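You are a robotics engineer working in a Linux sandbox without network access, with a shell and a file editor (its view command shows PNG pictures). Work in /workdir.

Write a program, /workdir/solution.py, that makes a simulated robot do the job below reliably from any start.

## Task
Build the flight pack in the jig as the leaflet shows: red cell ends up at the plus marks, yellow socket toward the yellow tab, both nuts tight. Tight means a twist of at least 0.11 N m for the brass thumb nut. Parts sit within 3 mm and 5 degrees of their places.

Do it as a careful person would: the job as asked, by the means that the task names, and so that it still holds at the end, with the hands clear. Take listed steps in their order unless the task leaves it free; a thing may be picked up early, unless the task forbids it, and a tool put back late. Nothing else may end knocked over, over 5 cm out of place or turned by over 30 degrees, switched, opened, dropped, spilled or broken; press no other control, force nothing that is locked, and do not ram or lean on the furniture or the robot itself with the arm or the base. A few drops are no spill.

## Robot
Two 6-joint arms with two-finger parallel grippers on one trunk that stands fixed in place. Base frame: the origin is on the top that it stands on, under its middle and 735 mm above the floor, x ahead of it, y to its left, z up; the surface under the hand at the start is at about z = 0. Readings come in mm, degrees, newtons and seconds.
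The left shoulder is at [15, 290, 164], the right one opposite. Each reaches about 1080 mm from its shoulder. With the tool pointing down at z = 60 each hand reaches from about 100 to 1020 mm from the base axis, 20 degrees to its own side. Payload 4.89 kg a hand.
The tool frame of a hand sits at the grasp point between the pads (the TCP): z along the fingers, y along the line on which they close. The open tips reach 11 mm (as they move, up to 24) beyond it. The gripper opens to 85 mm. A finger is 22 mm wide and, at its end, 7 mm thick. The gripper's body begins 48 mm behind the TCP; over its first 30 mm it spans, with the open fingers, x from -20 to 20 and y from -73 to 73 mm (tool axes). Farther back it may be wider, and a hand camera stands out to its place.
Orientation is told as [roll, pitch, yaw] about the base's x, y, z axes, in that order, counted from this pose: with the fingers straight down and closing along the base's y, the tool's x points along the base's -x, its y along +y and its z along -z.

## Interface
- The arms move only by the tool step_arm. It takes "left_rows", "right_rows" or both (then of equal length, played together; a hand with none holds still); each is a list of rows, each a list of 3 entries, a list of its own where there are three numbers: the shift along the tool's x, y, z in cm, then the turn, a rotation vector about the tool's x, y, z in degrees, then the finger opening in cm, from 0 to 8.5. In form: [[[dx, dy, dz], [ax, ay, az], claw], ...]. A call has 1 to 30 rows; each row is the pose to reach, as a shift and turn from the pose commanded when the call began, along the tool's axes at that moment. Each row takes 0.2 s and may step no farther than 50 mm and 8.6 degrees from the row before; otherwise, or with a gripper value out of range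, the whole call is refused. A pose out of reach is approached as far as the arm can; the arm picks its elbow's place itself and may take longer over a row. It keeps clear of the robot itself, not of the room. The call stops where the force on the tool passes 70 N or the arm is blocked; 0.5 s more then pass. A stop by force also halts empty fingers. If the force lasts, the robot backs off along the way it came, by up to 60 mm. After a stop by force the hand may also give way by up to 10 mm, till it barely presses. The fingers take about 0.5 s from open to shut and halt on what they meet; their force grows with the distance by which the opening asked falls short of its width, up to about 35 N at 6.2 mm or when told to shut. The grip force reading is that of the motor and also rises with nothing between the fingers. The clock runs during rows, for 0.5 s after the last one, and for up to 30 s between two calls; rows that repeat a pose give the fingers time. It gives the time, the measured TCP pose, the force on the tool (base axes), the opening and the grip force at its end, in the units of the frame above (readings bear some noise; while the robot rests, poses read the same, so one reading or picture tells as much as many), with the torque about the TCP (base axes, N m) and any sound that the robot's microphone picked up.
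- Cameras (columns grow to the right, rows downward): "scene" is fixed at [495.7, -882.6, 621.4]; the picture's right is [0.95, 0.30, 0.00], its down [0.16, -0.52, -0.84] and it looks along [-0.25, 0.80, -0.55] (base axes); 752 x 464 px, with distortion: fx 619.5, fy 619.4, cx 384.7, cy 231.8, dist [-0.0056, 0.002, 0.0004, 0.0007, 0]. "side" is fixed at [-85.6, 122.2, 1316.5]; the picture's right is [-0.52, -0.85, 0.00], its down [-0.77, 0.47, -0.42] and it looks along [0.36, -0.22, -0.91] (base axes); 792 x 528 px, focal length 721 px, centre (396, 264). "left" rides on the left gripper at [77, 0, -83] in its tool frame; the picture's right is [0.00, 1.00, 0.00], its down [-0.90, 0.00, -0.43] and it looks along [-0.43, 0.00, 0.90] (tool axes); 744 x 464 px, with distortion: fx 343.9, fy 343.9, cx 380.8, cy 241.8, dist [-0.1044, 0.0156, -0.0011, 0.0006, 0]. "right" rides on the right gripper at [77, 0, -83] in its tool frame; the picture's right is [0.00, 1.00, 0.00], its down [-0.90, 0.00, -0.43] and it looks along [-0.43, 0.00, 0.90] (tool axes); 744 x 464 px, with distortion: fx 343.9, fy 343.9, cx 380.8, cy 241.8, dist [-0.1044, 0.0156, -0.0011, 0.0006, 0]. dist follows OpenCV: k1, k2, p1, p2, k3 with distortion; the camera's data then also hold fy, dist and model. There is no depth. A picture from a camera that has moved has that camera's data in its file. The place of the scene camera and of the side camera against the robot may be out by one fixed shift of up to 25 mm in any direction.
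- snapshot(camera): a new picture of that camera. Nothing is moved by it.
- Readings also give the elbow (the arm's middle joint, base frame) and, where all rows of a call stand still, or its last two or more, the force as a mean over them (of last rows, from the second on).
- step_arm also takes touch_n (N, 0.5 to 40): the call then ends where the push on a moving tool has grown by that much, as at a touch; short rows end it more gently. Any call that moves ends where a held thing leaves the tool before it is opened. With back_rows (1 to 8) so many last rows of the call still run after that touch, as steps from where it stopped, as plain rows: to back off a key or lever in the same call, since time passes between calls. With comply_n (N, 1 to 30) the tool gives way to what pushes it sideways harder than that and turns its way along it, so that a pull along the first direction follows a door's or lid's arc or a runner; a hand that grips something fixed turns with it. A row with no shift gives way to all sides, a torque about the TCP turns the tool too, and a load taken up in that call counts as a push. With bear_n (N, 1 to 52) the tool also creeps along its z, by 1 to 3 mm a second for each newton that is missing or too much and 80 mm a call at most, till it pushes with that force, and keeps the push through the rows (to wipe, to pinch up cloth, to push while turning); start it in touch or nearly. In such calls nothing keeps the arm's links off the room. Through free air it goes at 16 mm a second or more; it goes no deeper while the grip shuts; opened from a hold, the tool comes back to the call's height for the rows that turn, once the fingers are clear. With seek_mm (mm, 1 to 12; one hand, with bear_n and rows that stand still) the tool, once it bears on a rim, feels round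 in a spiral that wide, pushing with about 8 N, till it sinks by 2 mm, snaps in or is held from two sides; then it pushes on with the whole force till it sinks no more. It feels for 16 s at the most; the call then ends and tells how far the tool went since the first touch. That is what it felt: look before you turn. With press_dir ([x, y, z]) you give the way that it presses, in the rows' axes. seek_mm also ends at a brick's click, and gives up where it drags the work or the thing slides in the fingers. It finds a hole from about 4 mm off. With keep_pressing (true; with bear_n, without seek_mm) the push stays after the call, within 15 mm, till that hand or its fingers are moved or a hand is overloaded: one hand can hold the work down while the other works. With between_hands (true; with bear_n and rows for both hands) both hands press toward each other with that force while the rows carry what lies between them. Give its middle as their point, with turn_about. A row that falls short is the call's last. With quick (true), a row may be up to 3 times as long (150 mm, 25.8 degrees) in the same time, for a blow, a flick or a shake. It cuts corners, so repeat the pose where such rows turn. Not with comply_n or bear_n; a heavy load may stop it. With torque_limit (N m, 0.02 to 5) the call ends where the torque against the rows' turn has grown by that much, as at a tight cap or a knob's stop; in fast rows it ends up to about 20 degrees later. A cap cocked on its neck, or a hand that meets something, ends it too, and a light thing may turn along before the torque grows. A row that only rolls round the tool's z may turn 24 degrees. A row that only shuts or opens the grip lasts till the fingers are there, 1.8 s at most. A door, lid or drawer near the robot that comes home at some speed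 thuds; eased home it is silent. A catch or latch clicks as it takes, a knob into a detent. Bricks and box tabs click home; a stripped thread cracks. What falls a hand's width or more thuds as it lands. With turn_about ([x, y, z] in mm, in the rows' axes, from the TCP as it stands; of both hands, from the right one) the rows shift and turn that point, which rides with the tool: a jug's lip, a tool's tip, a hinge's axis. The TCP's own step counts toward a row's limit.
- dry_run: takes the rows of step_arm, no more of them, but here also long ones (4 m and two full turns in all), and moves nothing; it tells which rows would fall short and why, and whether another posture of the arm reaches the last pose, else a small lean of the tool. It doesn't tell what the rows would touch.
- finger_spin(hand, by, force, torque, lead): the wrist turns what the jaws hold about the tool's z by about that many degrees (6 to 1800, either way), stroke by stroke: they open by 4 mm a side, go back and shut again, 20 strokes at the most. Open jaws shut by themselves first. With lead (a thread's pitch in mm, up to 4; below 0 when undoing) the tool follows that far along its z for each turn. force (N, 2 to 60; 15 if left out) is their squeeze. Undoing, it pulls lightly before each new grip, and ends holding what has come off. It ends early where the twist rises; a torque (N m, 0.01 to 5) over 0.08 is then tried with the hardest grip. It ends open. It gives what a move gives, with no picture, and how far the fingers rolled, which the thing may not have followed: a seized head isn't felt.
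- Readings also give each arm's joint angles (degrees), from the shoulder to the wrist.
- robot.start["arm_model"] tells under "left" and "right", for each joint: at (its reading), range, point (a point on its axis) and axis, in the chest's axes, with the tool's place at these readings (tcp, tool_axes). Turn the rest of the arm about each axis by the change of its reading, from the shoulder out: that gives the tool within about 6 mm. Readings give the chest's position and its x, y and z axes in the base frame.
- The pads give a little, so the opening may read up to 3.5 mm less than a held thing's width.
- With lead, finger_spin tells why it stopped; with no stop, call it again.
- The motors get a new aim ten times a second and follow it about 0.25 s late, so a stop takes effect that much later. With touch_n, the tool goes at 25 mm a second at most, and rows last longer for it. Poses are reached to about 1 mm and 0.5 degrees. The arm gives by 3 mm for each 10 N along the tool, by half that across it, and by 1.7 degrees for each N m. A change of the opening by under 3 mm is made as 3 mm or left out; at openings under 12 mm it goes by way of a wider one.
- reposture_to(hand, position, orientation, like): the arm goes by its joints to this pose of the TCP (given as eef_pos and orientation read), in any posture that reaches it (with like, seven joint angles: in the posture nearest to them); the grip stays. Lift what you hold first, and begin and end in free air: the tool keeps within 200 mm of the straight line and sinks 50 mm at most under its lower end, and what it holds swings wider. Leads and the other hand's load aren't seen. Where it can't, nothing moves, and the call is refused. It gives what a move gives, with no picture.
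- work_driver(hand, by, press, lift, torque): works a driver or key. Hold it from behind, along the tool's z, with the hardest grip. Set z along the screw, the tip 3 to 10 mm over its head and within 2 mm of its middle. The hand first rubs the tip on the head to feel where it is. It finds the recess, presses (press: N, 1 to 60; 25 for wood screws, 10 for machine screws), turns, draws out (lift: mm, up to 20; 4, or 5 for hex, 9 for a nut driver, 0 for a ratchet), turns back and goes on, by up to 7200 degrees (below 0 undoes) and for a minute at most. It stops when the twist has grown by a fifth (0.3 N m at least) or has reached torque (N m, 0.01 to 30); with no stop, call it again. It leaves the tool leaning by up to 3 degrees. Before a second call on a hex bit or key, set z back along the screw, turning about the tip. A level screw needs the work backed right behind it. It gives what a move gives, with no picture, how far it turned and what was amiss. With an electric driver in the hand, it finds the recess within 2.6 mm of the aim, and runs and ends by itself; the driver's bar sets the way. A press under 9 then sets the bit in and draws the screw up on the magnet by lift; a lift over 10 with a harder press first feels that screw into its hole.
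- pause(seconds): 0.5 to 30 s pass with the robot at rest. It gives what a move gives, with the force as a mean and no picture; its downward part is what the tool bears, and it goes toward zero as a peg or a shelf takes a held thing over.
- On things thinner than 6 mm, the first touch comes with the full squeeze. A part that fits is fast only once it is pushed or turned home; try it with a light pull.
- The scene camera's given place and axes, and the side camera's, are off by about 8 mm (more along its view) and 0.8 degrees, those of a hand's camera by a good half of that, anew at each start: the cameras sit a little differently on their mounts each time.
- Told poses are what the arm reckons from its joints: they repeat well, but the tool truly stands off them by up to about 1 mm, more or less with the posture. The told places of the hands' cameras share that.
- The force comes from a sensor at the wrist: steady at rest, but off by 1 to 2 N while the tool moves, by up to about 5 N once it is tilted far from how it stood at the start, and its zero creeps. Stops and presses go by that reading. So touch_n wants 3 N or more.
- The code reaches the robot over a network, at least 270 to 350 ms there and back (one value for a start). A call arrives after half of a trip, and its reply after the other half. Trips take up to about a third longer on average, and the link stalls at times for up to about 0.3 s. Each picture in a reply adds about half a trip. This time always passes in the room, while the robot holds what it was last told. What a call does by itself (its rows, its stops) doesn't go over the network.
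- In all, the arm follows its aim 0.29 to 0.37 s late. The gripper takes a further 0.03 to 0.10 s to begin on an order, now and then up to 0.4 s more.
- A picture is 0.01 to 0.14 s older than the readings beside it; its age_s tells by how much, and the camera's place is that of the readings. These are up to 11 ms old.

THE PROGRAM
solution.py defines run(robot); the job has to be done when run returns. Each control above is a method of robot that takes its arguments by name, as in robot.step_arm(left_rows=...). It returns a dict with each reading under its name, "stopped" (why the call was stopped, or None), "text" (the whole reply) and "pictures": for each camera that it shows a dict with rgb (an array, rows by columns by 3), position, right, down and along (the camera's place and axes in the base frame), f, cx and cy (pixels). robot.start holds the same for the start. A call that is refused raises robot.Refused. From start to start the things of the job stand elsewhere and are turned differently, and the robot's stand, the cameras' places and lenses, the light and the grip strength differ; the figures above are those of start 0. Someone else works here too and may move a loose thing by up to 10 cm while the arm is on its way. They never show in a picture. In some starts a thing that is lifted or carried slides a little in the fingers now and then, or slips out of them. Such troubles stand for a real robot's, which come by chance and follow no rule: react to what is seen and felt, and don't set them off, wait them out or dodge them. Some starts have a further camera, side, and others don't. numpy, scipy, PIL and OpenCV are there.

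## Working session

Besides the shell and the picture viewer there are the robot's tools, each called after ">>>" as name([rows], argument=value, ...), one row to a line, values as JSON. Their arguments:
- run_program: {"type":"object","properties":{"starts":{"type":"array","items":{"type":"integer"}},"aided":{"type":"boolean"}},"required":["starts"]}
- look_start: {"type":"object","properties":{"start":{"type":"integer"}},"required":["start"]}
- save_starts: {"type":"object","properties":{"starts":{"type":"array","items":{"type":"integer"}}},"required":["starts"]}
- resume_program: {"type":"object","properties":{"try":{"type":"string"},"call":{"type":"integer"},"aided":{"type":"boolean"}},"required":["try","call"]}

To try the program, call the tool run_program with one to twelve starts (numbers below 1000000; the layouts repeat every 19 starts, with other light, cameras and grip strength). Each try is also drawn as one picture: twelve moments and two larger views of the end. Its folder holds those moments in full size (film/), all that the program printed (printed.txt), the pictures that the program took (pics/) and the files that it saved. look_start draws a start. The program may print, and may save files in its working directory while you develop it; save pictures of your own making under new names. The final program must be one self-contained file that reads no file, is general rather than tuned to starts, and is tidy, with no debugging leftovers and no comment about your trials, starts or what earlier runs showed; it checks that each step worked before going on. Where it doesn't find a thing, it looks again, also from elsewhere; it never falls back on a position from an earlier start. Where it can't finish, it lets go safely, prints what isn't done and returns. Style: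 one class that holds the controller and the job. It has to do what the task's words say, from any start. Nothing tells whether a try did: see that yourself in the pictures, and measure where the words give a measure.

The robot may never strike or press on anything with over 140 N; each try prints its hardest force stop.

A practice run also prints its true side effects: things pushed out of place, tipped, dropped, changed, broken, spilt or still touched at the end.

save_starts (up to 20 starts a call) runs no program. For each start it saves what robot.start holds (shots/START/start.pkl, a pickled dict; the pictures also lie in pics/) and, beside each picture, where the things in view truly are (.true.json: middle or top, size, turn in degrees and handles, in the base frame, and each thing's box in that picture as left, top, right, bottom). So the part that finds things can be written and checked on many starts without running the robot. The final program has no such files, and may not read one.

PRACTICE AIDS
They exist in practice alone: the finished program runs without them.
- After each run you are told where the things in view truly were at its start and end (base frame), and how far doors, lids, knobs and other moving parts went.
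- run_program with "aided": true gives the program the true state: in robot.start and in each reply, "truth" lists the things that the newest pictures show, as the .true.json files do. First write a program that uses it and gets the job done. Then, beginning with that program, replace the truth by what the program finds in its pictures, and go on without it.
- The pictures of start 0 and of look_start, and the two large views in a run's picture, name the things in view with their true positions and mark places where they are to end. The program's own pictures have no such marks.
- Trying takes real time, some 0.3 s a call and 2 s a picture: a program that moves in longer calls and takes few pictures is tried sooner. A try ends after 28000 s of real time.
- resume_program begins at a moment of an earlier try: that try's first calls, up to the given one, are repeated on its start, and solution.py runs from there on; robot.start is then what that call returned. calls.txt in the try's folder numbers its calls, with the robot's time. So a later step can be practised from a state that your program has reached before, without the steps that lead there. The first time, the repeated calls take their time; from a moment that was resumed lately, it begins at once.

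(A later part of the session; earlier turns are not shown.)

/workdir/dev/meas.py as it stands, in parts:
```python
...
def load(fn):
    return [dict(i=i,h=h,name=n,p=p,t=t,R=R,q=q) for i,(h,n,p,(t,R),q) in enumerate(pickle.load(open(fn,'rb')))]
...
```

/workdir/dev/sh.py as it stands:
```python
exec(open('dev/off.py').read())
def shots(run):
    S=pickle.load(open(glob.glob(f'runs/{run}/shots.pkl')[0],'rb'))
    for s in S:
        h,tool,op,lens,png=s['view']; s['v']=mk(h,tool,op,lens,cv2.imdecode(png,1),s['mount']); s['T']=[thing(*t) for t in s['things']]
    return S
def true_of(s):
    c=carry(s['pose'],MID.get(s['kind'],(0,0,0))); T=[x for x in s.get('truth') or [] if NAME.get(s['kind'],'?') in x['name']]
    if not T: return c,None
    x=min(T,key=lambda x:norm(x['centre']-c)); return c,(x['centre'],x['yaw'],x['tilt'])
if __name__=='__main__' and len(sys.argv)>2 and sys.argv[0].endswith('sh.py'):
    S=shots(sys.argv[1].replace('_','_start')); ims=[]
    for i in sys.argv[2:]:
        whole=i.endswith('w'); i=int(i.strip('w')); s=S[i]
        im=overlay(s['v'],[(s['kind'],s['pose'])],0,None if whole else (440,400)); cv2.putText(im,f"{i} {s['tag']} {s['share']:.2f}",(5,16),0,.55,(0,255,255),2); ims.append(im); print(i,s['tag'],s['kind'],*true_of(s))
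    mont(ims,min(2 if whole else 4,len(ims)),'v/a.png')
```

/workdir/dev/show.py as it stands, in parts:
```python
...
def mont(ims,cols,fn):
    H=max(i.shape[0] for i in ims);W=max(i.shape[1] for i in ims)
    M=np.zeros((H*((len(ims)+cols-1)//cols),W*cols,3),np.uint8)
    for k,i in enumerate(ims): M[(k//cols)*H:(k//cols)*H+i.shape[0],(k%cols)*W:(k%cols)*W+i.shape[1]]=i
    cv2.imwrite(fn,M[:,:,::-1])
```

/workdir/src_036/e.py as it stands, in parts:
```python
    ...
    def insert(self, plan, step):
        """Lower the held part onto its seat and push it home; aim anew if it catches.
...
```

>>> run_program(starts=[3999,4000,4001,4002,4003,4004,4005,4006,4007,4008])

```text
start 3999: the program ran to its end; ended at 1215 s after 422 calls; force stops 0; side effects: none; picture: runs/037_start3999/film.png
truly, at the start (base frame, mm): black cell carrier middle [211.0, -86.0, 49.0], turned 125.0 degrees; green contact board middle [382.0, -198.0, 8.0], turned 139.0 degrees; orange pack cover middle [434.0, -356.0, 38.0], turned -33.0 degrees; green lithium cell middle [223.0, 271.0, 40.0], turned 111.0 degrees; green lithium cell middle [164.0, 226.0, 40.0], turned -77.0 degrees; green lithium cell middle [302.0, 221.0, 35.0], turned -76.0 degrees; green lithium cell middle [133.0, 184.0, 40.0], turned 23.0 degrees; green lithium cell middle [282.0, 345.0, 35.0], turned -5.0 degrees; green lithium cell middle [181.0, 148.0, 40.0], turned 123.0 degrees; brass thumb nut middle [146.0, 11.0, 9.0], turned 113.0 degrees; brass thumb nut middle [216.0, 67.0, 9.0], turned -166.0 degrees; leaflet middle [639.0, 6.0, 133.0], turned -89.0 degrees
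truly, at the end (base frame, mm): black cell carrier middle [330.0, -5.0, 61.0], turned -91.0 degrees; green contact board middle [330.0, 0.0, 95.0], turned -90.0 degrees; orange pack cover middle [330.0, 0.0, 61.0], turned -90.0 degrees; green lithium cell middle [318.0, 23.0, 52.0], turned 44.0 degrees; green lithium cell middle [342.0, -23.0, 52.0], turned -79.0 degrees; green lithium cell middle [342.0, 0.0, 52.0], turned -99.0 degrees; green lithium cell middle [319.0, 0.0, 52.0], turned 19.0 degrees; green lithium cell middle [318.0, -23.0, 52.0], turned -131.0 degrees; green lithium cell middle [342.0, 23.0, 52.0], turned 113.0 degrees; brass thumb nut middle [330.0, -43.0, 108.0], turned 91.0 degrees; brass thumb nut middle [330.0, 44.0, 108.0], turned 178.0 degrees
While fitting the carrier: the carrier has slipped out of the fingers.
While fitting the red-down cell: the red-down cell has shifted too far in the fingers.
The pack is built and both nuts are tight.

start 4000: the program ran to its end; ended at 987 s after 336 calls; force stops 0; side effects: none; picture: runs/037_start4000/film.png
truly, at the start (base frame, mm): black cell carrier middle [207.0, -179.0, 49.0], turned 23.0 degrees; green contact board middle [301.0, -341.0, 8.0], turned -66.0 degrees; orange pack cover middle [473.0, -82.0, 38.0], turned 85.0 degrees; green lithium cell middle [277.0, 156.0, 35.0], turned -91.0 degrees; green lithium cell middle [329.0, 69.0, 40.0], turned -36.0 degrees; green lithium cell middle [476.0, 118.0, 35.0], turned -28.0 degrees; green lithium cell middle [333.0, 17.0, 40.0], turned 64.0 degrees; green lithium cell middle [383.0, 234.0, 35.0], turned -84.0 degrees; green lithium cell middle [392.0, 22.0, 40.0], turned 164.0 degrees; brass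 thumb nut middle [315.0, -59.0, 9.0], turned 86.0 degrees; brass thumb nut middle [218.0, -68.0, 9.0], turned 74.0 degrees; leaflet middle [638.0, -224.0, 133.0], turned -90.0 degrees; blue cell stand middle [359.0, 71.0, 12.0], turned -86.0 degrees
truly, at the end (base frame, mm): black cell carrier middle [380.0, -155.0, 61.0], turned -91.0 degrees; green contact board middle [380.0, -150.0, 95.0], turned -91.0 degrees; orange pack cover middle [380.0, -150.0, 61.0], turned -91.0 degrees; green lithium cell middle [391.0, -150.0, 52.0], turned -102.0 degrees; green lithium cell middle [391.0, -173.0, 52.0], turned -47.0 degrees; green lithium cell middle [368.0, -173.0, 52.0], turned 4.0 degrees; green lithium cell middle [392.0, -127.0, 52.0], turned 1.0 degrees; green lithium cell middle [368.0, -127.0, 52.0], turned -145.0 degrees; green lithium cell middle [368.0, -150.0, 52.0], turned 153.0 degrees; brass thumb nut middle [380.0, -193.0, 108.0], turned 103.0 degrees; brass thumb nut middle [380.0, -106.0, 108.0], turned 31.0 degrees
The pack is built and both nuts are tight.

start 4001: the program ran to its end; ended at 1951 s after 730 calls; force stops 0; side effects: none; picture: runs/037_start4001/film.png
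truly, at the start (base frame, mm): black cell carrier middle [157.0, -301.0, 49.0], turned 157.0 degrees; green contact board middle [494.0, -152.0, 8.0], turned -46.0 degrees; orange pack cover middle [478.0, -306.0, 38.0], turned -91.0 degrees; green lithium cell middle [345.0, 279.0, 10.0], turned -2.0 degrees; green lithium cell middle [325.0, 166.0, 40.0], turned -45.0 degrees; green lithium cell middle [487.0, 176.0, 35.0], turned 63.0 degrees; green lithium cell middle [321.0, 114.0, 40.0], turned 55.0 degrees; green lithium cell middle [380.0, 276.0, 10.0], turned -1.0 degrees; green lithium cell middle [381.0, 109.0, 40.0], turned 155.0 degrees; brass thumb nut middle [316.0, -76.0, 9.0], turned -80.0 degrees; brass thumb nut middle [247.0, -15.0, 9.0], turned -167.0 degrees; leaflet middle [701.0, -30.0, 133.0], turned -94.0 degrees; blue cell stand middle [355.0, 164.0, 12.0], turned -95.0 degrees
truly, at the end (base frame, mm): black cell carrier middle [380.0, -56.0, 61.0], turned -90.0 degrees; green contact board middle [380.0, -50.0, 95.0], turned -90.0 degrees; orange pack cover middle [380.0, -50.0, 61.0], turned -91.0 degrees; green lithium cell middle [369.0, -74.0, 52.0], turned 11.0 degrees; green lithium cell middle [368.0, -27.0, 52.0], turned 65.0 degrees; green lithium cell middle [392.0, -50.0, 52.0], turned 35.0 degrees; green lithium cell middle [392.0, -27.0, 52.0], turned 41.0 degrees; green lithium cell middle [392.0, -74.0, 52.0], turned -88.0 degrees; green lithium cell middle [369.0, -51.0, 52.0], turned 139.0 degrees; brass thumb nut middle [380.0, -94.0, 108.0], turned -96.0 degrees; brass thumb nut middle [380.0, -7.0, 108.0], turned 168.0 degrees
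While fitting the red-up cell: the red-down cell has slipped out of the fingers.
While fitting the red-up cell: the red-up cell has slipped out of the fingers.
While fitting the red-up cell: the red-up cell has slipped out of the fingers.
While fitting the red-up cell: the red-up cell has slipped out of the fingers.
While fitting the red-up cell: the red-up cell has slipped out of the fingers.
While fitting the nut: the nut has slipped out of the fingers.
The pack is built and both nuts are tight.

start 4002: the program ran to its end; ended at 1034 s after 360 calls; force stops 0; side effects: none; picture: runs/037_start4002/film.png
truly, at the start (base frame, mm): black cell carrier middle [209.0, -148.0, 49.0], turned 139.0 degrees; green contact board middle [391.0, -220.0, 8.0], turned -32.0 degrees; orange pack cover middle [454.0, -376.0, 38.0], turned 104.0 degrees; green lithium cell middle [438.0, 231.0, 10.0], turned -104.0 degrees; green lithium cell middle [238.0, 211.0, 40.0], turned -48.0 degrees; green lithium cell middle [362.0, 267.0, 10.0], turned 96.0 degrees; green lithium cell middle [231.0, 159.0, 40.0], turned 52.0 degrees; green lithium cell middle [469.0, 322.0, 35.0], turned 158.0 degrees; green lithium cell middle [290.0, 151.0, 40.0], turned 152.0 degrees; brass thumb nut middle [232.0, 4.0, 9.0], turned 16.0 degrees; brass thumb nut middle [271.0, -11.0, 9.0], turned -116.0 degrees; leaflet middle [615.0, -4.0, 133.0], turned -102.0 degrees; blue cell stand middle [267.0, 207.0, 12.0], turned -98.0 degrees
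truly, at the end (base frame, mm): black cell carrier middle [380.0, -56.0, 61.0], turned -91.0 degrees; green contact board middle [380.0, -50.0, 95.0], turned -90.0 degrees; orange pack cover middle [380.0, -50.0, 61.0], turned -91.0 degrees; green lithium cell middle [368.0, -73.0, 52.0], turned 105.0 degrees; green lithium cell middle [391.0, -27.0, 52.0], turned -80.0 degrees; green lithium cell middle [368.0, -27.0, 52.0], turned -11.0 degrees; green lithium cell middle [368.0, -50.0, 52.0], turned 40.0 degrees; green lithium cell middle [392.0, -50.0, 52.0], turned 106.0 degrees; green lithium cell middle [391.0, -73.0, 52.0], turned 115.0 degrees; brass thumb nut middle [380.0, -7.0, 108.0], turned -2.0 degrees; brass thumb nut middle [380.0, -94.0, 108.0], turned -148.0 degrees
The pack is built and both nuts are tight.

start 4003: the program ran to its end; ended at 1127 s after 371 calls; force stops 0; side effects: none; picture: runs/037_start4003/film.png
truly, at the start (base frame, mm): black cell carrier middle [428.0, -64.0, 49.0], turned -113.0 degrees; green contact board middle [304.0, -280.0, 8.0], turned 67.0 degrees; orange pack cover middle [452.0, -232.0, 38.0], turned 173.0 degrees; green lithium cell middle [224.0, 181.0, 35.0], turned -84.0 degrees; green lithium cell middle [296.0, 231.0, 40.0], turned -42.0 degrees; green lithium cell middle [457.0, 134.0, 35.0], turned -117.0 degrees; green lithium cell middle [294.0, 179.0, 40.0], turned 58.0 degrees; green lithium cell middle [242.0, 231.0, 35.0], turned 30.0 degrees; green lithium cell middle [354.0, 177.0, 40.0], turned 158.0 degrees; brass thumb nut middle [165.0, 81.0, 9.0], turned -146.0 degrees; brass thumb nut middle [213.0, -103.0, 9.0], turned 111.0 degrees; leaflet middle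 [609.0, 119.0, 133.0], turned -91.0 degrees
truly, at the end (base frame, mm): black cell carrier middle [330.0, -6.0, 61.0], turned -91.0 degrees; green contact board middle [330.0, 0.0, 95.0], turned -90.0 degrees; orange pack cover middle [330.0, 0.0, 61.0], turned -91.0 degrees; green lithium cell middle [318.0, 23.0, 52.0], turned -124.0 degrees; green lithium cell middle [342.0, 23.0, 52.0], turned -73.0 degrees; green lithium cell middle [318.0, -23.0, 52.0], turned 161.0 degrees; green lithium cell middle [319.0, 0.0, 52.0], turned 33.0 degrees; green lithium cell middle [342.0, 0.0, 52.0], turned 9.0 degrees; green lithium cell middle [341.0, -23.0, 52.0], turned 92.0 degrees; brass thumb nut middle [330.0, 43.0, 108.0], turned 170.0 degrees; brass thumb nut middle [330.0, -44.0, 108.0], turned 85.0 degrees
While fitting the board: the board has slipped out of the fingers.
The pack is built and both nuts are tight.

start 4004: the program ran to its end; ended at 1119 s after 392 calls; force stops 0; side effects: none; picture: runs/037_start4004/film.png
truly, at the start (base frame, mm): black cell carrier middle [334.0, -136.0, 49.0], turned 102.0 degrees; green contact board middle [477.0, 47.0, 8.0], turned 114.0 degrees; orange pack cover middle [526.0, -237.0, 38.0], turned -137.0 degrees; green lithium cell middle [233.0, 174.0, 35.0], turned -164.0 degrees; green lithium cell middle [355.0, 266.0, 40.0], turned -33.0 degrees; green lithium cell middle [541.0, 217.0, 35.0], turned 82.0 degrees; green lithium cell middle [362.0, 214.0, 40.0], turned 67.0 degrees; green lithium cell middle [486.0, 397.0, 35.0], turned -166.0 degrees; green lithium cell middle [422.0, 222.0, 40.0], turned 167.0 degrees; brass thumb nut middle [242.0, -13.0, 9.0], turned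 70.0 degrees; brass thumb nut middle [276.0, 70.0, 9.0], turned 86.0 degrees; leaflet middle [700.0, 85.0, 133.0], turned -87.0 degrees; blue cell stand middle [385.0, 270.0, 12.0], turned -83.0 degrees
truly, at the end (base frame, mm): black cell carrier middle [380.0, 45.0, 61.0], turned -90.0 degrees; green contact board middle [380.0, 50.0, 95.0], turned -90.0 degrees; orange pack cover middle [381.0, 51.0, 61.0], turned -90.0 degrees; green lithium cell middle [392.0, 50.0, 52.0], turned -178.0 degrees; green lithium cell middle [392.0, 74.0, 52.0], turned -63.0 degrees; green lithium cell middle [369.0, 27.0, 52.0], turned -8.0 degrees; green lithium cell middle [369.0, 50.0, 52.0], turned 41.0 degrees; green lithium cell middle [368.0, 73.0, 52.0], turned 103.0 degrees; green lithium cell middle [392.0, 27.0, 52.0], turned 114.0 degrees; brass thumb nut middle [380.0, 94.0, 108.0], turned 59.0 degrees; brass thumb nut middle [380.0, 7.0, 108.0], turned -32.0 degrees
While fitting the nut: the nut has slipped out of the fingers.
The pack is built and both nuts are tight.

start 4005: the program ran to its end; ended at 946 s after 317 calls; force stops 0; side effects: none; picture: runs/037_start4005/film.png
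truly, at the start (base frame, mm): black cell carrier middle [152.0, -18.0, 49.0], turned -13.0 degrees; green contact board middle [162.0, -230.0, 8.0], turned -48.0 degrees; orange pack cover middle [430.0, -122.0, 38.0], turned -152.0 degrees; green lithium cell middle [297.0, 425.0, 35.0], turned -156.0 degrees; green lithium cell middle [289.0, 212.0, 40.0], turned -26.0 degrees; green lithium cell middle [453.0, 216.0, 35.0], turned -117.0 degrees; green lithium cell middle [301.0, 162.0, 40.0], turned 74.0 degrees; green lithium cell middle [307.0, 366.0, 35.0], turned -68.0 degrees; green lithium cell middle [360.0, 177.0, 40.0], turned 174.0 degrees; brass thumb nut middle [173.0, 50.0, 9.0], turned 78.0 degrees; brass thumb nut middle [211.0, 72.0, 9.0], turned 30.0 degrees; leaflet middle [681.0, 80.0, 133.0], turned -83.0 degrees
truly, at the end (base frame, mm): black cell carrier middle [380.0, 44.0, 61.0], turned -90.0 degrees; green contact board middle [380.0, 50.0, 95.0], turned -90.0 degrees; orange pack cover middle [380.0, 50.0, 61.0], turned -90.0 degrees; green lithium cell middle [369.0, 27.0, 52.0], turned 69.0 degrees; green lithium cell middle [392.0, 73.0, 52.0], turned -42.0 degrees; green lithium cell middle [368.0, 73.0, 52.0], turned 172.0 degrees; green lithium cell middle [369.0, 51.0, 52.0], turned 56.0 degrees; green lithium cell middle [392.0, 50.0, 52.0], turned -133.0 degrees; green lithium cell middle [392.0, 27.0, 52.0], turned 115.0 degrees; brass thumb nut middle [380.0, 6.0, 108.0], turned 69.0 degrees; brass thumb nut middle [380.0, 93.0, 108.0], turned -1.0 degrees
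The pack is built and both nuts are tight.

start 4006: the program ran to its end; ended at 999 s after 320 calls; force stops 0; side effects: none; picture: runs/037_start4006/film.png
truly, at the start (base frame, mm): black cell carrier middle [258.0, -175.0, 49.0], turned -127.0 degrees; green contact board middle [442.0, -36.0, 8.0], turned 174.0 degrees; orange pack cover middle [448.0, -185.0, 38.0], turned 135.0 degrees; green lithium cell middle [244.0, 380.0, 35.0], turned -14.0 degrees; green lithium cell middle [195.0, 198.0, 40.0], turned -11.0 degrees; green lithium cell middle [304.0, 352.0, 35.0], turned 41.0 degrees; green lithium cell middle [220.0, 153.0, 40.0], turned 89.0 degrees; green lithium cell middle [223.0, 273.0, 40.0], turned 139.0 degrees; green lithium cell middle [273.0, 182.0, 40.0], turned -171.0 degrees; brass thumb nut middle [230.0, 47.0, 9.0], turned -17.0 degrees; brass thumb nut middle [151.0, -77.0, 9.0], turned 37.0 degrees; leaflet middle [633.0, -8.0, 133.0], turned -89.0 degrees; blue cell stand middle [222.0, 213.0, 12.0], turned -61.0 degrees
truly, at the end (base frame, mm): black cell carrier middle [330.0, 44.0, 61.0], turned -90.0 degrees; green contact board middle [330.0, 50.0, 95.0], turned -90.0 degrees; orange pack cover middle [330.0, 50.0, 61.0], turned -90.0 degrees; green lithium cell middle [319.0, 27.0, 52.0], turned -7.0 degrees; green lithium cell middle [342.0, 73.0, 52.0], turned -19.0 degrees; green lithium cell middle [342.0, 50.0, 52.0], turned -16.0 degrees; green lithium cell middle [318.0, 49.0, 52.0], turned 78.0 degrees; green lithium cell middle [318.0, 73.0, 52.0], turned 67.0 degrees; green lithium cell middle [341.0, 27.0, 52.0], turned 139.0 degrees; brass thumb nut middle [330.0, 93.0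, 108.0], turned -36.0 degrees; brass thumb nut middle [330.0, 6.0, 108.0], turned -4.0 degrees
The pack is built and both nuts are tight.

start 4007: the program ran to its end; ended at 1164 s after 427 calls; force stops 0; side effects: none; picture: runs/037_start4007/film.png
truly, at the start (base frame, mm): black cell carrier middle [256.0, -215.0, 49.0], turned -25.0 degrees; green contact board middle [472.0, -341.0, 8.0], turned 122.0 degrees; orange pack cover middle [486.0, -173.0, 38.0], turned -81.0 degrees; green lithium cell middle [173.0, 208.0, 11.0], turned 34.0 degrees; green lithium cell middle [240.0, 105.0, 40.0], turned -19.0 degrees; green lithium cell middle [296.0, 126.0, 40.0], turned 31.0 degrees; green lithium cell middle [258.0, 56.0, 40.0], turned 81.0 degrees; green lithium cell middle [412.0, 37.0, 35.0], turned 109.0 degrees; green lithium cell middle [314.0, 77.0, 40.0], turned -179.0 degrees; brass thumb nut middle [189.0, -100.0, 9.0], turned 111.0 degrees; brass thumb nut middle [359.0, -207.0, 9.0], turned 171.0 degrees; leaflet middle [659.0, -18.0, 133.0], turned -84.0 degrees; blue cell stand middle [268.0, 115.0, 12.0], turned -69.0 degrees
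truly, at the end (base frame, mm): black cell carrier middle [380.0, -105.0, 61.0], turned -91.0 degrees; green contact board middle [380.0, -100.0, 95.0], turned -91.0 degrees; orange pack cover middle [380.0, -100.0, 61.0], turned -91.0 degrees; green lithium cell middle [368.0, -123.0, 52.0], turned -49.0 degrees; green lithium cell middle [391.0, -77.0, 52.0], turned -25.0 degrees; green lithium cell middle [391.0, -100.0, 52.0], turned 14.0 degrees; green lithium cell middle [369.0, -99.0, 52.0], turned 104.0 degrees; green lithium cell middle [369.0, -76.0, 52.0], turned 72.0 degrees; green lithium cell middle [391.0, -123.0, 52.0], turned 169.0 degrees; brass thumb nut middle [380.0, -56.0, 108.0], turned 75.0 degrees; brass thumb nut middle [380.0, -143.0, 108.0], turned 84.0 degrees
While fitting the nut: the nut is not where it was seen.
The pack is built and both nuts are tight.

start 4008: the program ran to its end; ended at 1057 s after 365 calls; force stops 0; side effects: none; picture: runs/037_start4008/film.png
truly, at the start (base frame, mm): black cell carrier middle [525.0, -286.0, 49.0], turned 3.0 degrees; green contact board middle [264.0, -109.0, 8.0], turned 128.0 degrees; orange pack cover middle [499.0, 15.0, 38.0], turned -3.0 degrees; green lithium cell middle [261.0, 289.0, 35.0], turned -106.0 degrees; green lithium cell middle [333.0, 245.0, 40.0], turned -44.0 degrees; green lithium cell middle [534.0, 246.0, 35.0], turned 121.0 degrees; green lithium cell middle [329.0, 193.0, 40.0], turned 56.0 degrees; green lithium cell middle [364.0, 364.0, 35.0], turned 130.0 degrees; green lithium cell middle [389.0, 188.0, 40.0], turned 156.0 degrees; brass thumb nut middle [187.0, 138.0, 9.0], turned -94.0 degrees; brass thumb nut middle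 [291.0, -12.0, 9.0], turned 2.0 degrees; leaflet middle [715.0, 49.0, 133.0], turned -90.0 degrees; blue cell stand middle [363.0, 242.0, 12.0], turned -94.0 degrees
truly, at the end (base frame, mm): black cell carrier middle [380.0, 45.0, 61.0], turned -91.0 degrees; green contact board middle [380.0, 50.0, 95.0], turned -90.0 degrees; orange pack cover middle [380.0, 50.0, 61.0], turned -90.0 degrees; green lithium cell middle [369.0, 73.0, 52.0], turned 168.0 degrees; green lithium cell middle [392.0, 73.0, 52.0], turned -64.0 degrees; green lithium cell middle [368.0, 50.0, 52.0], turned 33.0 degrees; green lithium cell middle [392.0, 50.0, 52.0], turned 72.0 degrees; green lithium cell middle [392.0, 26.0, 52.0], turned 93.0 degrees; brass thumb nut middle [380.0, 94.0, 108.0], turned -94.0 degrees; brass thumb nut middle [380.0, 7.0, 108.0], turned -22.0 degrees
While fitting the cover: the cover is not where it was seen.
The pack is built and both nuts are tight.
```

```bash
cd /workdir; sed -n 1,5p runs/037_start4008/calls.txt | cut -c1-300; grep -n "finger_spin" runs/037_start4008/calls.txt | cut -c1-400; ls runs/037_start4008/pics | wc -l; ls runs/037_start4008/pics | head -5; cat runs/037_start4008/pics/$(ls runs/037_start4008/pics | grep json | tail -1); cat dev/pol.py
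```

```text
1 1.3 s step_arm
2 2.9 s step_arm
3 7.0 s step_arm
4 10.8 s step_arm
5 11.1 s snapshot
320:320 732.4 s finger_spin
321:321 793.3 s finger_spin
322:322 829.6 s finger_spin
352:352 941.1 s finger_spin
353:353 1002.0 s finger_spin
354:354 1037.2 s finger_spin
230
000_left.json
000_left.png
000_right.json
000_right.png
000_scene.json
{"position": [304.5, 6.2, 262.1], "right": [0.0335, 0.9992, 0.0206], "down": [0.9093, -0.039, 0.4141], "along": [0.4146, 0.0048, -0.9099], "f": 343.9, "cx": 380.8, "cy": 241.8, "fy": 343.9, "dist": [-0.1044, 0.0156, -0.0011, 0.0006, 0], "model": "radial", "age_s": 0.026}exec(open('dev/sh.py').read().split("if __name__")[0])
ims=[]
for r in sys.argv[1:]:
    S=pickle.load(open(f'runs/{r}/shots.pkl','rb'))
    s=[s for s in S if s['tag']=='check' and s['kind']=='plus'][-1]
    h,tool,op,lens,png=s['view']; v=mk(h,tool,op,lens,cv2.imdecode(png,1),s['mount'])
    c=[p for k,p,f in s['things'] if k=='carrier'][0]; uv=project(v,carry(c,[(0,0,40)]))[0]
    im=(255*(v.image/255)**.6).astype(np.uint8); z=1.4
    im=cv2.warpAffine(im,np.array([[z,0,150-z*uv[0]],[0,z,150-z*uv[1]]]),(300,300),flags=cv2.INTER_CUBIC); cv2.putText(im,r[9:],(5,16),0,.55,(0,255,255),2); ims.append(im)
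mont(ims,5,'v/a.png')
```

```bash
cd /workdir; cat > dev/six.py <<'EOF'
# usage: six.py run:x:y ...  -> picture of the filled carrier, and of the empty one with its marks
import sys,glob,json,cv2,numpy as np
sys.path.insert(0,'dev'); from show import mont
PL=[(-23.2,-11.6),(0,11.6),(23.2,-11.6)]; MI=[(-23.2,11.6),(0,-11.6),(23.2,11.6)]
def proj(c,P):
    R=np.array([c['right'],c['down'],c['along']]); Q=(np.array(P,float)-c['position'])@R.T
    K=np.array([[c['f'],0,c['cx']],[0,c['fy'],c['cy']],[0,0,1]])
    return cv2.projectPoints(Q,np.zeros(3),np.zeros(3),K,np.array(c['dist'],float))[0][:,0],Q[:,2]
ims=[]
for a in sys.argv[1:]:
    r,x,y=a.split(':'); x,y=float(x),float(y); W=lambda L,z:[(x+v,y-u,z) for u,v in L]
    best=(-9,None)
    for f in sorted(glob.glob(f'runs/{r.replace("_","_start")}/pics/*_[lr]*.json')):
        c=json.load(open(f)); uv,d=proj(c,W(PL+MI,87))
        if d.min()<60 or d.max()>260 or uv.min()<15 or uv[:,0].max()>730 or uv[:,1].max()>400: continue
        im=cv2.imread(f[:-4]+'png')[...,::-1]; s=[]
        for k,(u,v) in enumerate(uv.round().astype(int)):
            h=int(344*7/d[k]); p=im[max(v-h,0):v+h,max(u-h,0):u+h].reshape(-1,3).astype(float)+5
            red=(p[:,0]>1.45*p[:,1]).mean(); grey=((p.max(1)<1.3*p.min(1))&(p.mean(1)>70)).mean()
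            s.append(min(red,.5) if k<3 else min(grey,.5))
        sc=np.mean(s)+min(s)-d.mean()/3000
        if sc>best[0]: best=(sc,f,im,uv,d)
    sc,f,im,uv,d=best; m=uv.mean(0); z=d.mean()/344*3.2
    M=np.array([[z,0,170-z*m[0]],[0,z,170-z*m[1]]]); o=cv2.warpAffine((255*(im/255)**.7).astype(np.uint8),M,(340,340),flags=cv2.INTER_CUBIC)
    for k,p in enumerate(uv): cv2.putText(o,'+-'[k>2],tuple((M@[*p,1]+(-8,6)).astype(int)),0,.6,(0,0,255),2)
    cv2.putText(o,r+' '+f.split('/')[-1][:-5],(5,16),0,.55,(0,255,255),2); ims.append(o)
mont(ims,5,'v/a.png')
EOF
python3 dev/six.py 037_3999:330:0 037_4000:380:-150 037_4001:380:-50 037_4002:380:-50 037_4003:330:0 037_4004:380:50 037_4005:380:50 037_4006:330:50 037_4007:380:-100 037_4008:380:50
```

```text
(no output)
```

View /workdir/v/a.png

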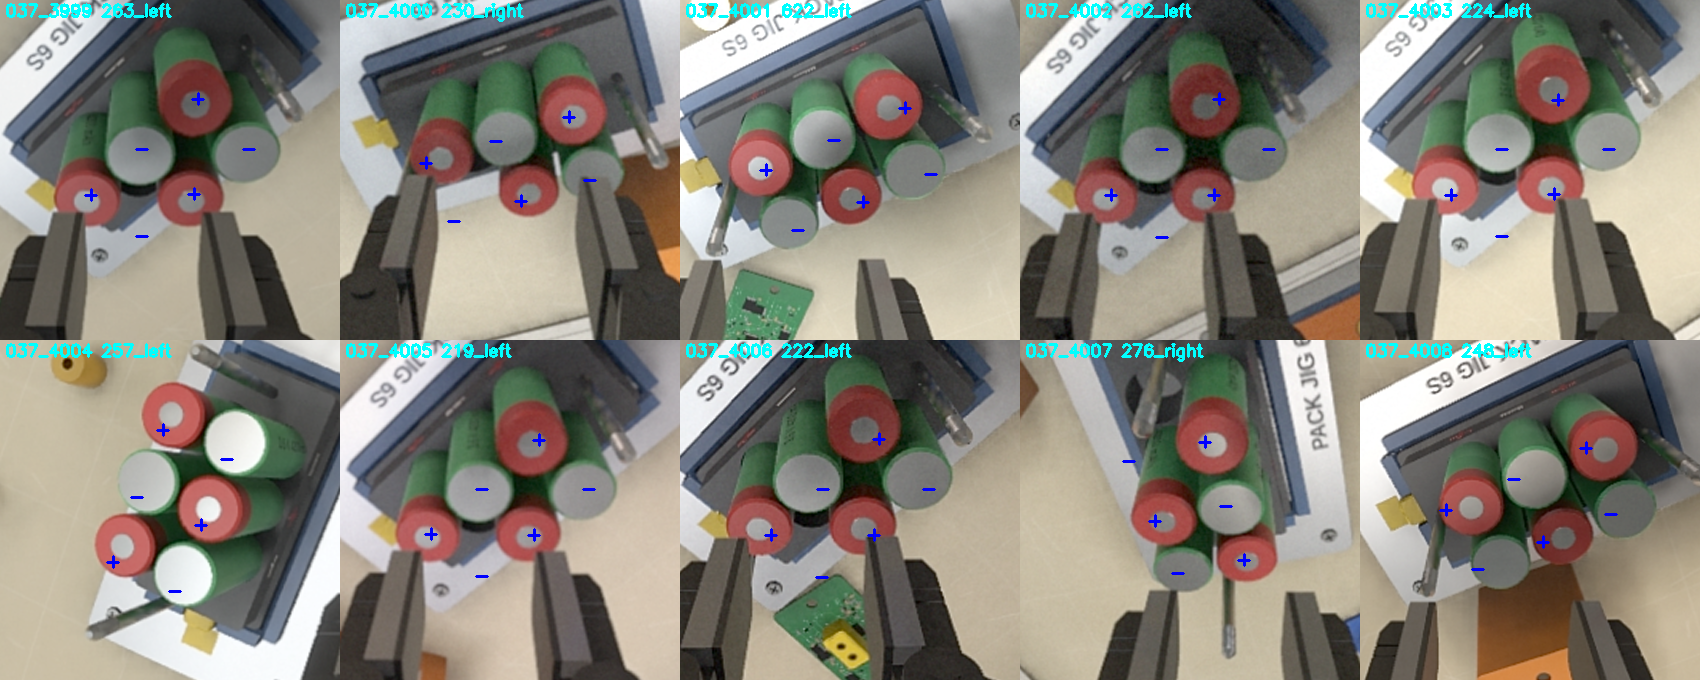

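View /workdir/runs/037_start4001/film.png

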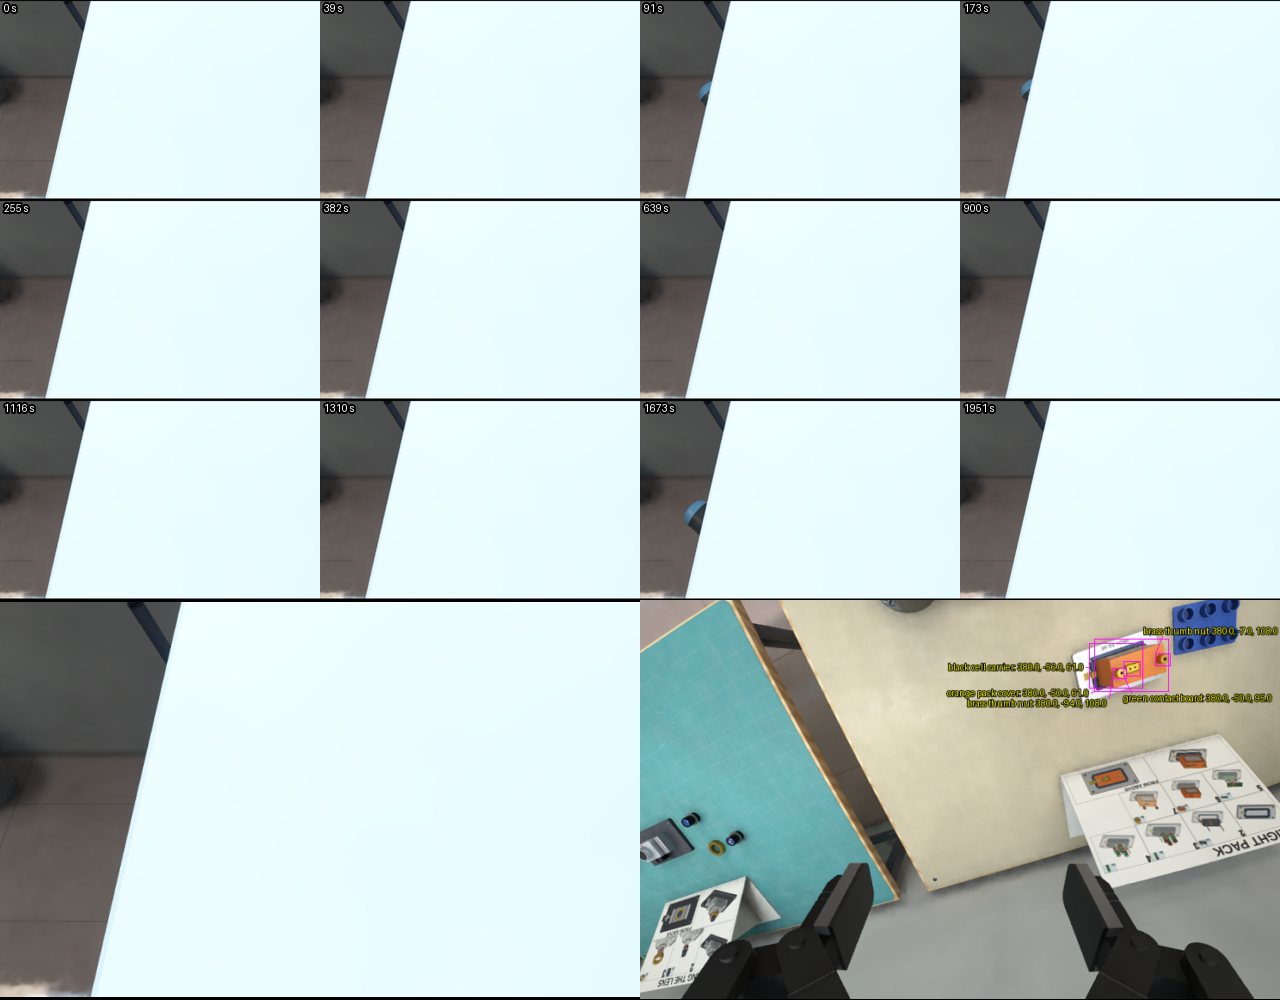

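```bash
cd /workdir; sed -i 's/sc=np.mean(s)+min(s)-d.mean()\/3000/sc=(np.sort(s[:3])[0]>.15)*(1+int(f.split("\/")[-1][:3])*(d.mean()<200))+np.mean(s)/' dev/six.py; python3 dev/six.py 037_3999:330:0 037_4000:380:-150 037_4001:380:-50 037_4002:380:-50 037_4003:330:0 037_4004:380:50 037_4005:380:50 037_4006:330:50 037_4007:380:-100 037_4008:380:50; cp v/a.png v/b.png
python3 - <<'EOF'
import glob,json,cv2,sys,numpy as np
sys.path.insert(0,'/workdir/dev'); from show import mont
ims=[]
for f in sorted(glob.glob('/workdir/runs/037_start4001/pics/*_[lr]*.json')):
    c=json.load(open(f)); n=int(f.split('/')[-1][:3])
    if 120<n<520 and c['position'][2]<165:
        im=cv2.resize(cv2.imread(f[:-4]+'png')[...,::-1],None,fx=.42,fy=.42,interpolation=cv2.INTER_AREA); cv2.putText(im,f"{n} {c['position']}",(3,12),0,.4,(0,255,255),1); ims.append(im)
print(len(ims)); mont(ims[:30],5,'/workdir/v/a.png')
EOF
```

```text
16
```

View /workdir/v/b.png

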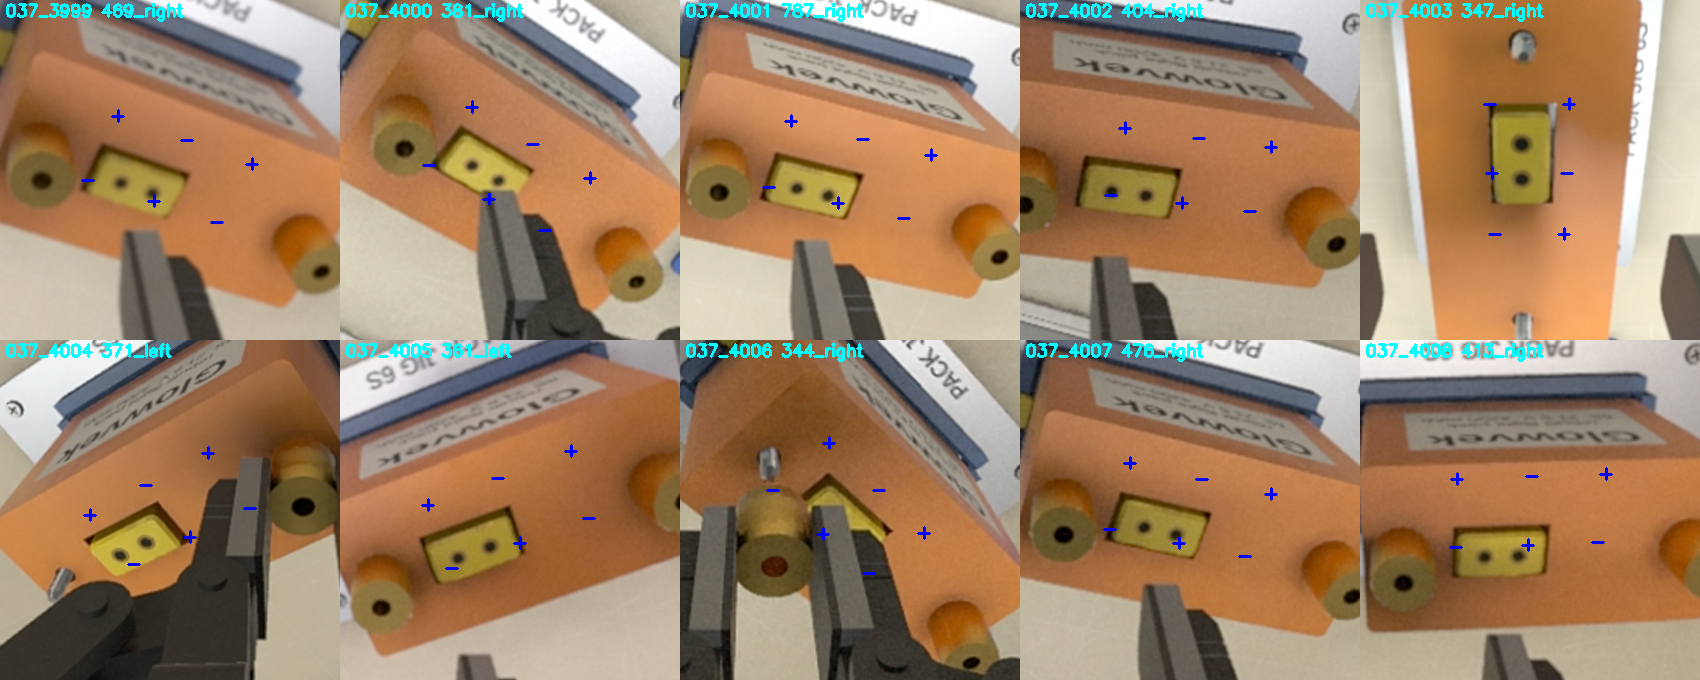

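View /workdir/v/a.png

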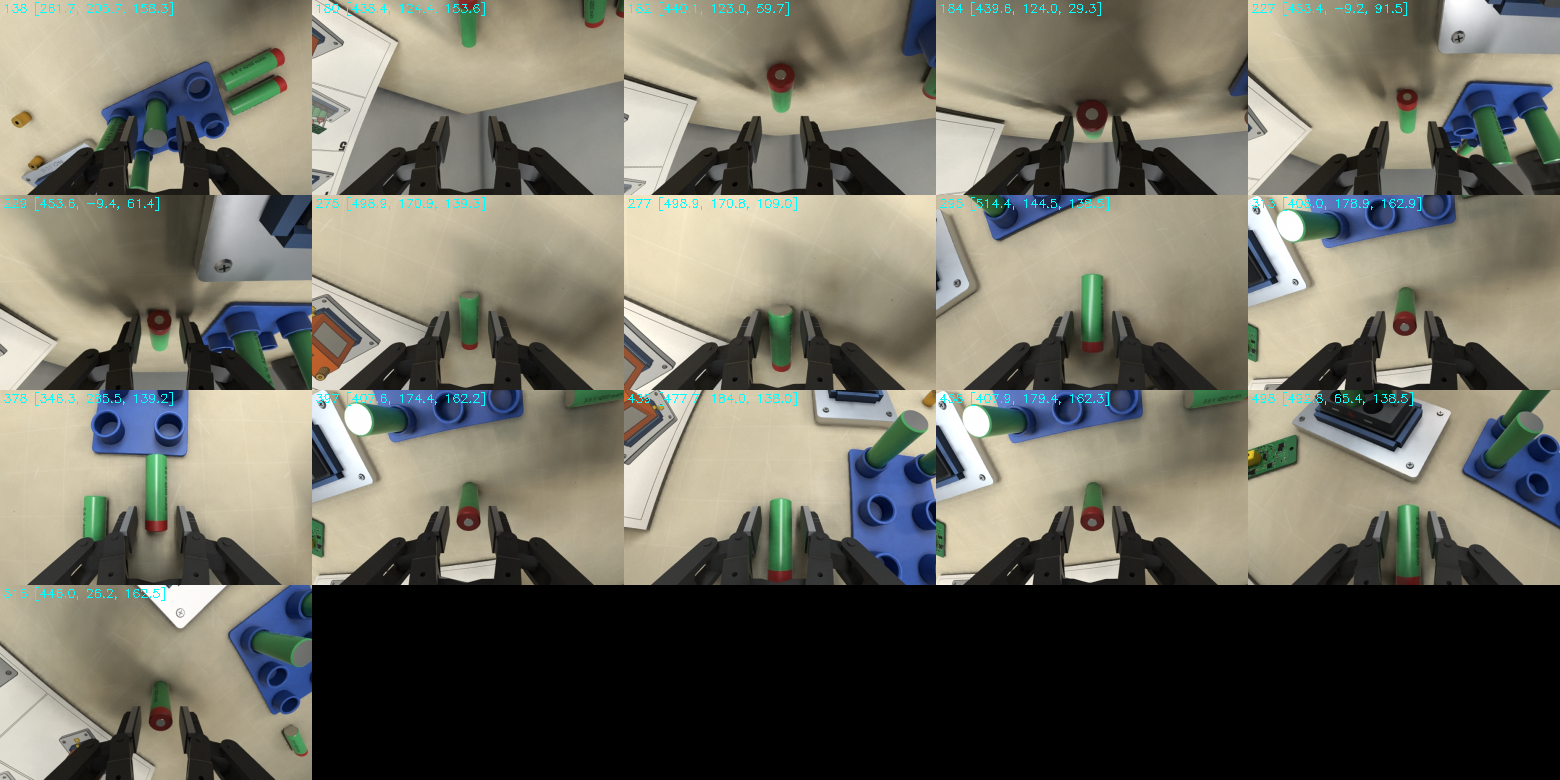

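```bash
cd /workdir; awk '{printf "%s:%s ", $1, substr($4,1,2)} $4=="snapshot"{printf "[%ds] ", $2}' runs/037_start4001/calls.txt | cut -c1-5200; echo; ls runs/037_start4001/pics | grep png | tr '\n' ' ' | sed 's/_left.png/L/g; s/_right.png/R/g' | cut -c1-1500
```

```text
1:st 2:st 3:st 4:st 5:sn [10s] 6:st 7:sn [13s] 8:st 9:sn [15s] 10:st 11:sn [19s] 12:st 13:st 14:sn [26s] 15:st 16:sn [29s] 17:st 18:sn [32s] 19:st 20:sn [35s] 21:dr 22:st 23:sn [44s] 24:dr 25:st 26:sn [49s] 27:dr 28:st 29:sn [54s] 30:dr 31:st 32:sn [58s] 33:dr 34:st 35:sn [63s] 36:st 37:dr 38:st 39:st 40:sn [80s] 41:dr 42:st 43:sn [85s] 44:dr 45:st 46:sn [90s] 47:dr 48:st 49:sn [95s] 50:dr 51:st 52:sn [100s] 53:st 54:dr 55:dr 56:dr 57:dr 58:dr 59:dr 60:dr 61:dr 62:st 63:sn [141s] 64:st 65:sn [147s] 66:st 67:sn [151s] 68:st 69:st 70:st 71:st 72:sn [163s] 73:st 74:sn [171s] 75:st 76:st 77:st 78:sn [177s] 79:st 80:st 81:sn [181s] 82:st 83:dr 84:dr 85:st 86:st 87:sn [194s] 88:st 89:sn [198s] 90:st 91:sn [202s] 92:st 93:st 94:st 95:st 96:sn [212s] 97:st 98:sn [219s] 99:st 100:st 101:st 102:sn [225s] 103:st 104:st 105:sn [229s] 106:dr 107:dr 108:st 109:sn [245s] 110:st 111:sn [249s] 112:st 113:sn [253s] 114:st 115:st 116:dr 117:st 118:st 119:st 120:dr 121:st 122:sn [267s] 123:dr 124:st 125:sn [272s] 126:dr 127:st 128:sn [277s] 129:st 130:sn [280s] 131:st 132:sn [283s] 133:st 134:sn [286s] 135:st 136:sn [289s] 137:st 138:st 139:sn [299s] 140:st 141:sn [301s] 142:st 143:sn [304s] 144:st 145:sn [307s] 146:st 147:dr 148:dr 149:st 150:sn [349s] 151:st 152:sn [356s] 153:st 154:sn [360s] 155:st 156:st 157:dr 158:st 159:st 160:st 161:dr 162:st 163:st 164:sn [382s] 165:dr 166:st 167:sn [386s] 168:dr 169:st 170:sn [391s] 171:st 172:sn [395s] 173:st 174:sn [398s] 175:st 176:sn [401s] 177:st 178:sn [404s] 179:st 180:st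 181:sn [414s] 182:st 183:sn [417s] 184:st 185:sn [419s] 186:st 187:sn [423s] 188:dr 189:dr 190:st 191:sn [459s] 192:st 193:sn [466s] 194:st 195:sn [470s] 196:st 197:st 198:dr 199:st 200:st 201:st 202:st 203:dr 204:st 205:sn [490s] 206:dr 207:st 208:sn [495s] 209:dr 210:st 211:sn [500s] 212:st 213:st 214:st 215:sn [513s] 216:st 217:sn [516s] 218:st 219:sn [519s] 220:st 221:sn [522s] 222:st 223:st 224:sn [532s] 225:st 226:sn [535s] 227:st 228:sn [538s] 229:st 230:sn [541s] 231:st 232:dr 233:dr 234:st 235:sn [577s] 236:st 237:sn [584s] 238:st 239:sn [588s] 240:st 241:st 242:dr 243:st 244:st 245:st 246:st 247:st 248:st 249:dr 250:dr 251:st 252:sn [615s] 253:st 254:sn [623s] 255:st 256:sn [626s] 257:st 258:st 259:dr 260:st 261:st 262:st 263:st 264:st 265:st 266:dr 267:dr 268:st 269:sn [659s] 270:st 271:sn [663s] 272:st 273:sn [666s] 274:st 275:st 276:st 277:st 278:sn [676s] 279:st 280:sn [683s] 281:st 282:st 283:st 284:sn [689s] 285:st 286:st 287:sn [693s] 288:dr 289:st 290:st 291:st 292:st 293:st 294:dr 295:st 296:sn [725s] 297:dr 298:st 299:sn [730s] 300:dr 301:st 302:sn [734s] 303:dr 304:st 305:sn [739s] 306:dr 307:st 308:sn [744s] 309:st 310:sn [751s] 311:st 312:sn [754s] 313:st 314:sn [757s] 315:st 316:sn [760s] 317:st 318:st 319:sn [769s] 320:st 321:sn [772s] 322:st 323:sn [775s] 324:st 325:sn [778s] 326:st 327:dr 328:dr 329:st 330:sn [815s] 331:st 332:sn [823s] 333:st 334:sn [826s] 335:st 336:st 337:dr 338:st 339:st 340:st 341:st 342:st 343:st 344:st 345:dr 346:dr 347:st 348:sn [863s] 349:st 350:sn [867s] 351:st 352:sn [870s] 353:st 354:st 355:st 356:st 357:st 358:dr 359:st 360:sn [884s] 361:dr 362:st 363:sn [889s] 364:dr 365:st 366:sn [893s] 367:st 368:sn [897s] 369:st 370:sn [900s] 371:st 372:sn [903s] 373:st 374:sn [906s] 375:st 376:st 377:sn [916s] 378:st 379:sn [918s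] 380:st 381:sn [921s] 382:st 383:sn [924s] 384:st 385:dr 386:dr 387:st 388:sn [958s] 389:st 390:sn [966s] 391:st 392:sn [969s] 393:st 394:st 395:dr 396:st 397:st 398:st 399:st 400:st 401:st 402:st 403:dr 404:dr 405:st 406:sn [1005s] 407:st 408:sn [1009s] 409:st 410:sn [1012s] 411:st 412:st 413:st 414:st 415:st 416:dr 417:st 418:sn [1025s] 419:dr 420:st 421:sn [1030s] 422:dr 423:st 424:sn [1035s] 425:st 426:sn [1038s] 427:st 428:sn [1041s] 429:st 430:sn [1043s] 431:st 432:sn [1047s] 433:st 434:st 435:sn [1057s] 436:st 437:sn [1059s] 438:st 439:sn [1062s] 440:st 441:sn [1065s] 442:dr 443:dr 444:st 445:sn [1092s] 446:st 447:sn [1100s] 448:st 449:sn [1103s] 450:st 451:st 452:dr 453:st 454:st 455:st 456:st 457:st 458:st 459:dr 460:dr 461:st 462:sn [1136s] 463:st 464:sn [1139s] 465:st 466:sn [1143s] 467:st 468:st 469:st 470:st 471:sn [1152s] 472:st 473:sn [1159s] 474:st 475:st 476:st 477:sn [1165s] 478:st 479:st 480:sn [1169s] 481:st 482:dr 483:dr 484:st 485:sn [1185s] 486:st 487:sn [1188s] 488:st 489:sn [1192s] 490:st 491:st 492:st 493:st 494:sn [1201s] 495:st 496:sn [1207s] 497:st 498:st 499:st 500:sn [1213s] 501:st 502:st 503:sn [1217s] 504:dr 505:dr 506:st 507:sn [1222s] 508:st 509:sn [1225s] 510:st 511:sn [1229s] 512:st 513:st 514:st 515:st 516:sn [1238s] 517:st 518:sn [1244s] 519:st 520:st 521:st 522:sn [1250s] 523:st 524:st 525:sn [1254s] 526:dr 527:dr 528:st 529:sn [1261s] 530:st 531:sn [1269s] 532:st 533:sn [1272s] 534:st 535:st 536:dr 537:st 538:st 539:st 540:st 541:st 542:st 543:dr 544:dr 545:st 546:sn [1303s] 547:st 548:sn [1306s] 549:st 550:sn [1310s] 551:st 552:st 553:st 554:st 555:sn [1320s] 556:st 557:sn [1327s] 558:st 559:st 560:st 561:sn [1332s] 562:st 563:st 564:sn [1336s] 565:st 566:st 567:st 568:st 569:sn [1346s] 570:st 571:dr 572:dr 573:st 574:st 575:sn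 [1363s] 576:st 577:sn [1371s] 578:st 579:sn [1374s] 580:st 581:st 58

000L 000R 000_scene.png 000_side.png 006L 009L 011L 014L 018R 020R 023R 025R 030R 034R 037R 041R 045R 052L 055L 059L 063L 067L 080L 082L 085L 091L 093L 098L 101L 108L 111L 113L 119L 121L 126L 129L 134L 136L 138L 148L 152L 155L 157L 159L 161L 164L 167R 170R 172R 174R 180L 182L 184L 196L 199L 202L 204L 206L 208L 211L 214R 216R 218R 220R 225R 227R 229R 240R 243R 246R 251L 253L 255L 257L 260R 262R 265R 267R 273L 275L 277L 291L 293L 295L 309L 311L 313L 319L 321L 325L 328L 338L 341L 344L 347L 350L 353L 355L 357L 359L 362R 364R 366R 368R 374L 376L 378L 393L 395L 397L 405L 408L 411L 413L 416L 418L 420L 423R 425R 427R 429R 435L 437L 439L 454L 456L 458L 466L 469L 472L 474L 476L 478L 480L 483R 486R 488R 490R 494R 496R 498R 512R 514R 516R 521R 523R 527R 530R 536L 538L 540L 545L 547L 551L 554L 558L 560L 562L 567L 570L 574L 577L 581L 583L 585L 598L 600L 603L 608L 610L 614L 617L 622L 628R 630R 632R 638R 640R 644R 647R 651R 653R 655R 660R 662R 666R 669R 674R 676R 679R 684R 686R 690R 703R 708R 710R 712R 723R 726R 729R 732R 735R 739L 741L 743L 745L 748R 750R 752R 754R 758R 760R 762R 768R 770R 774R 787R 
```

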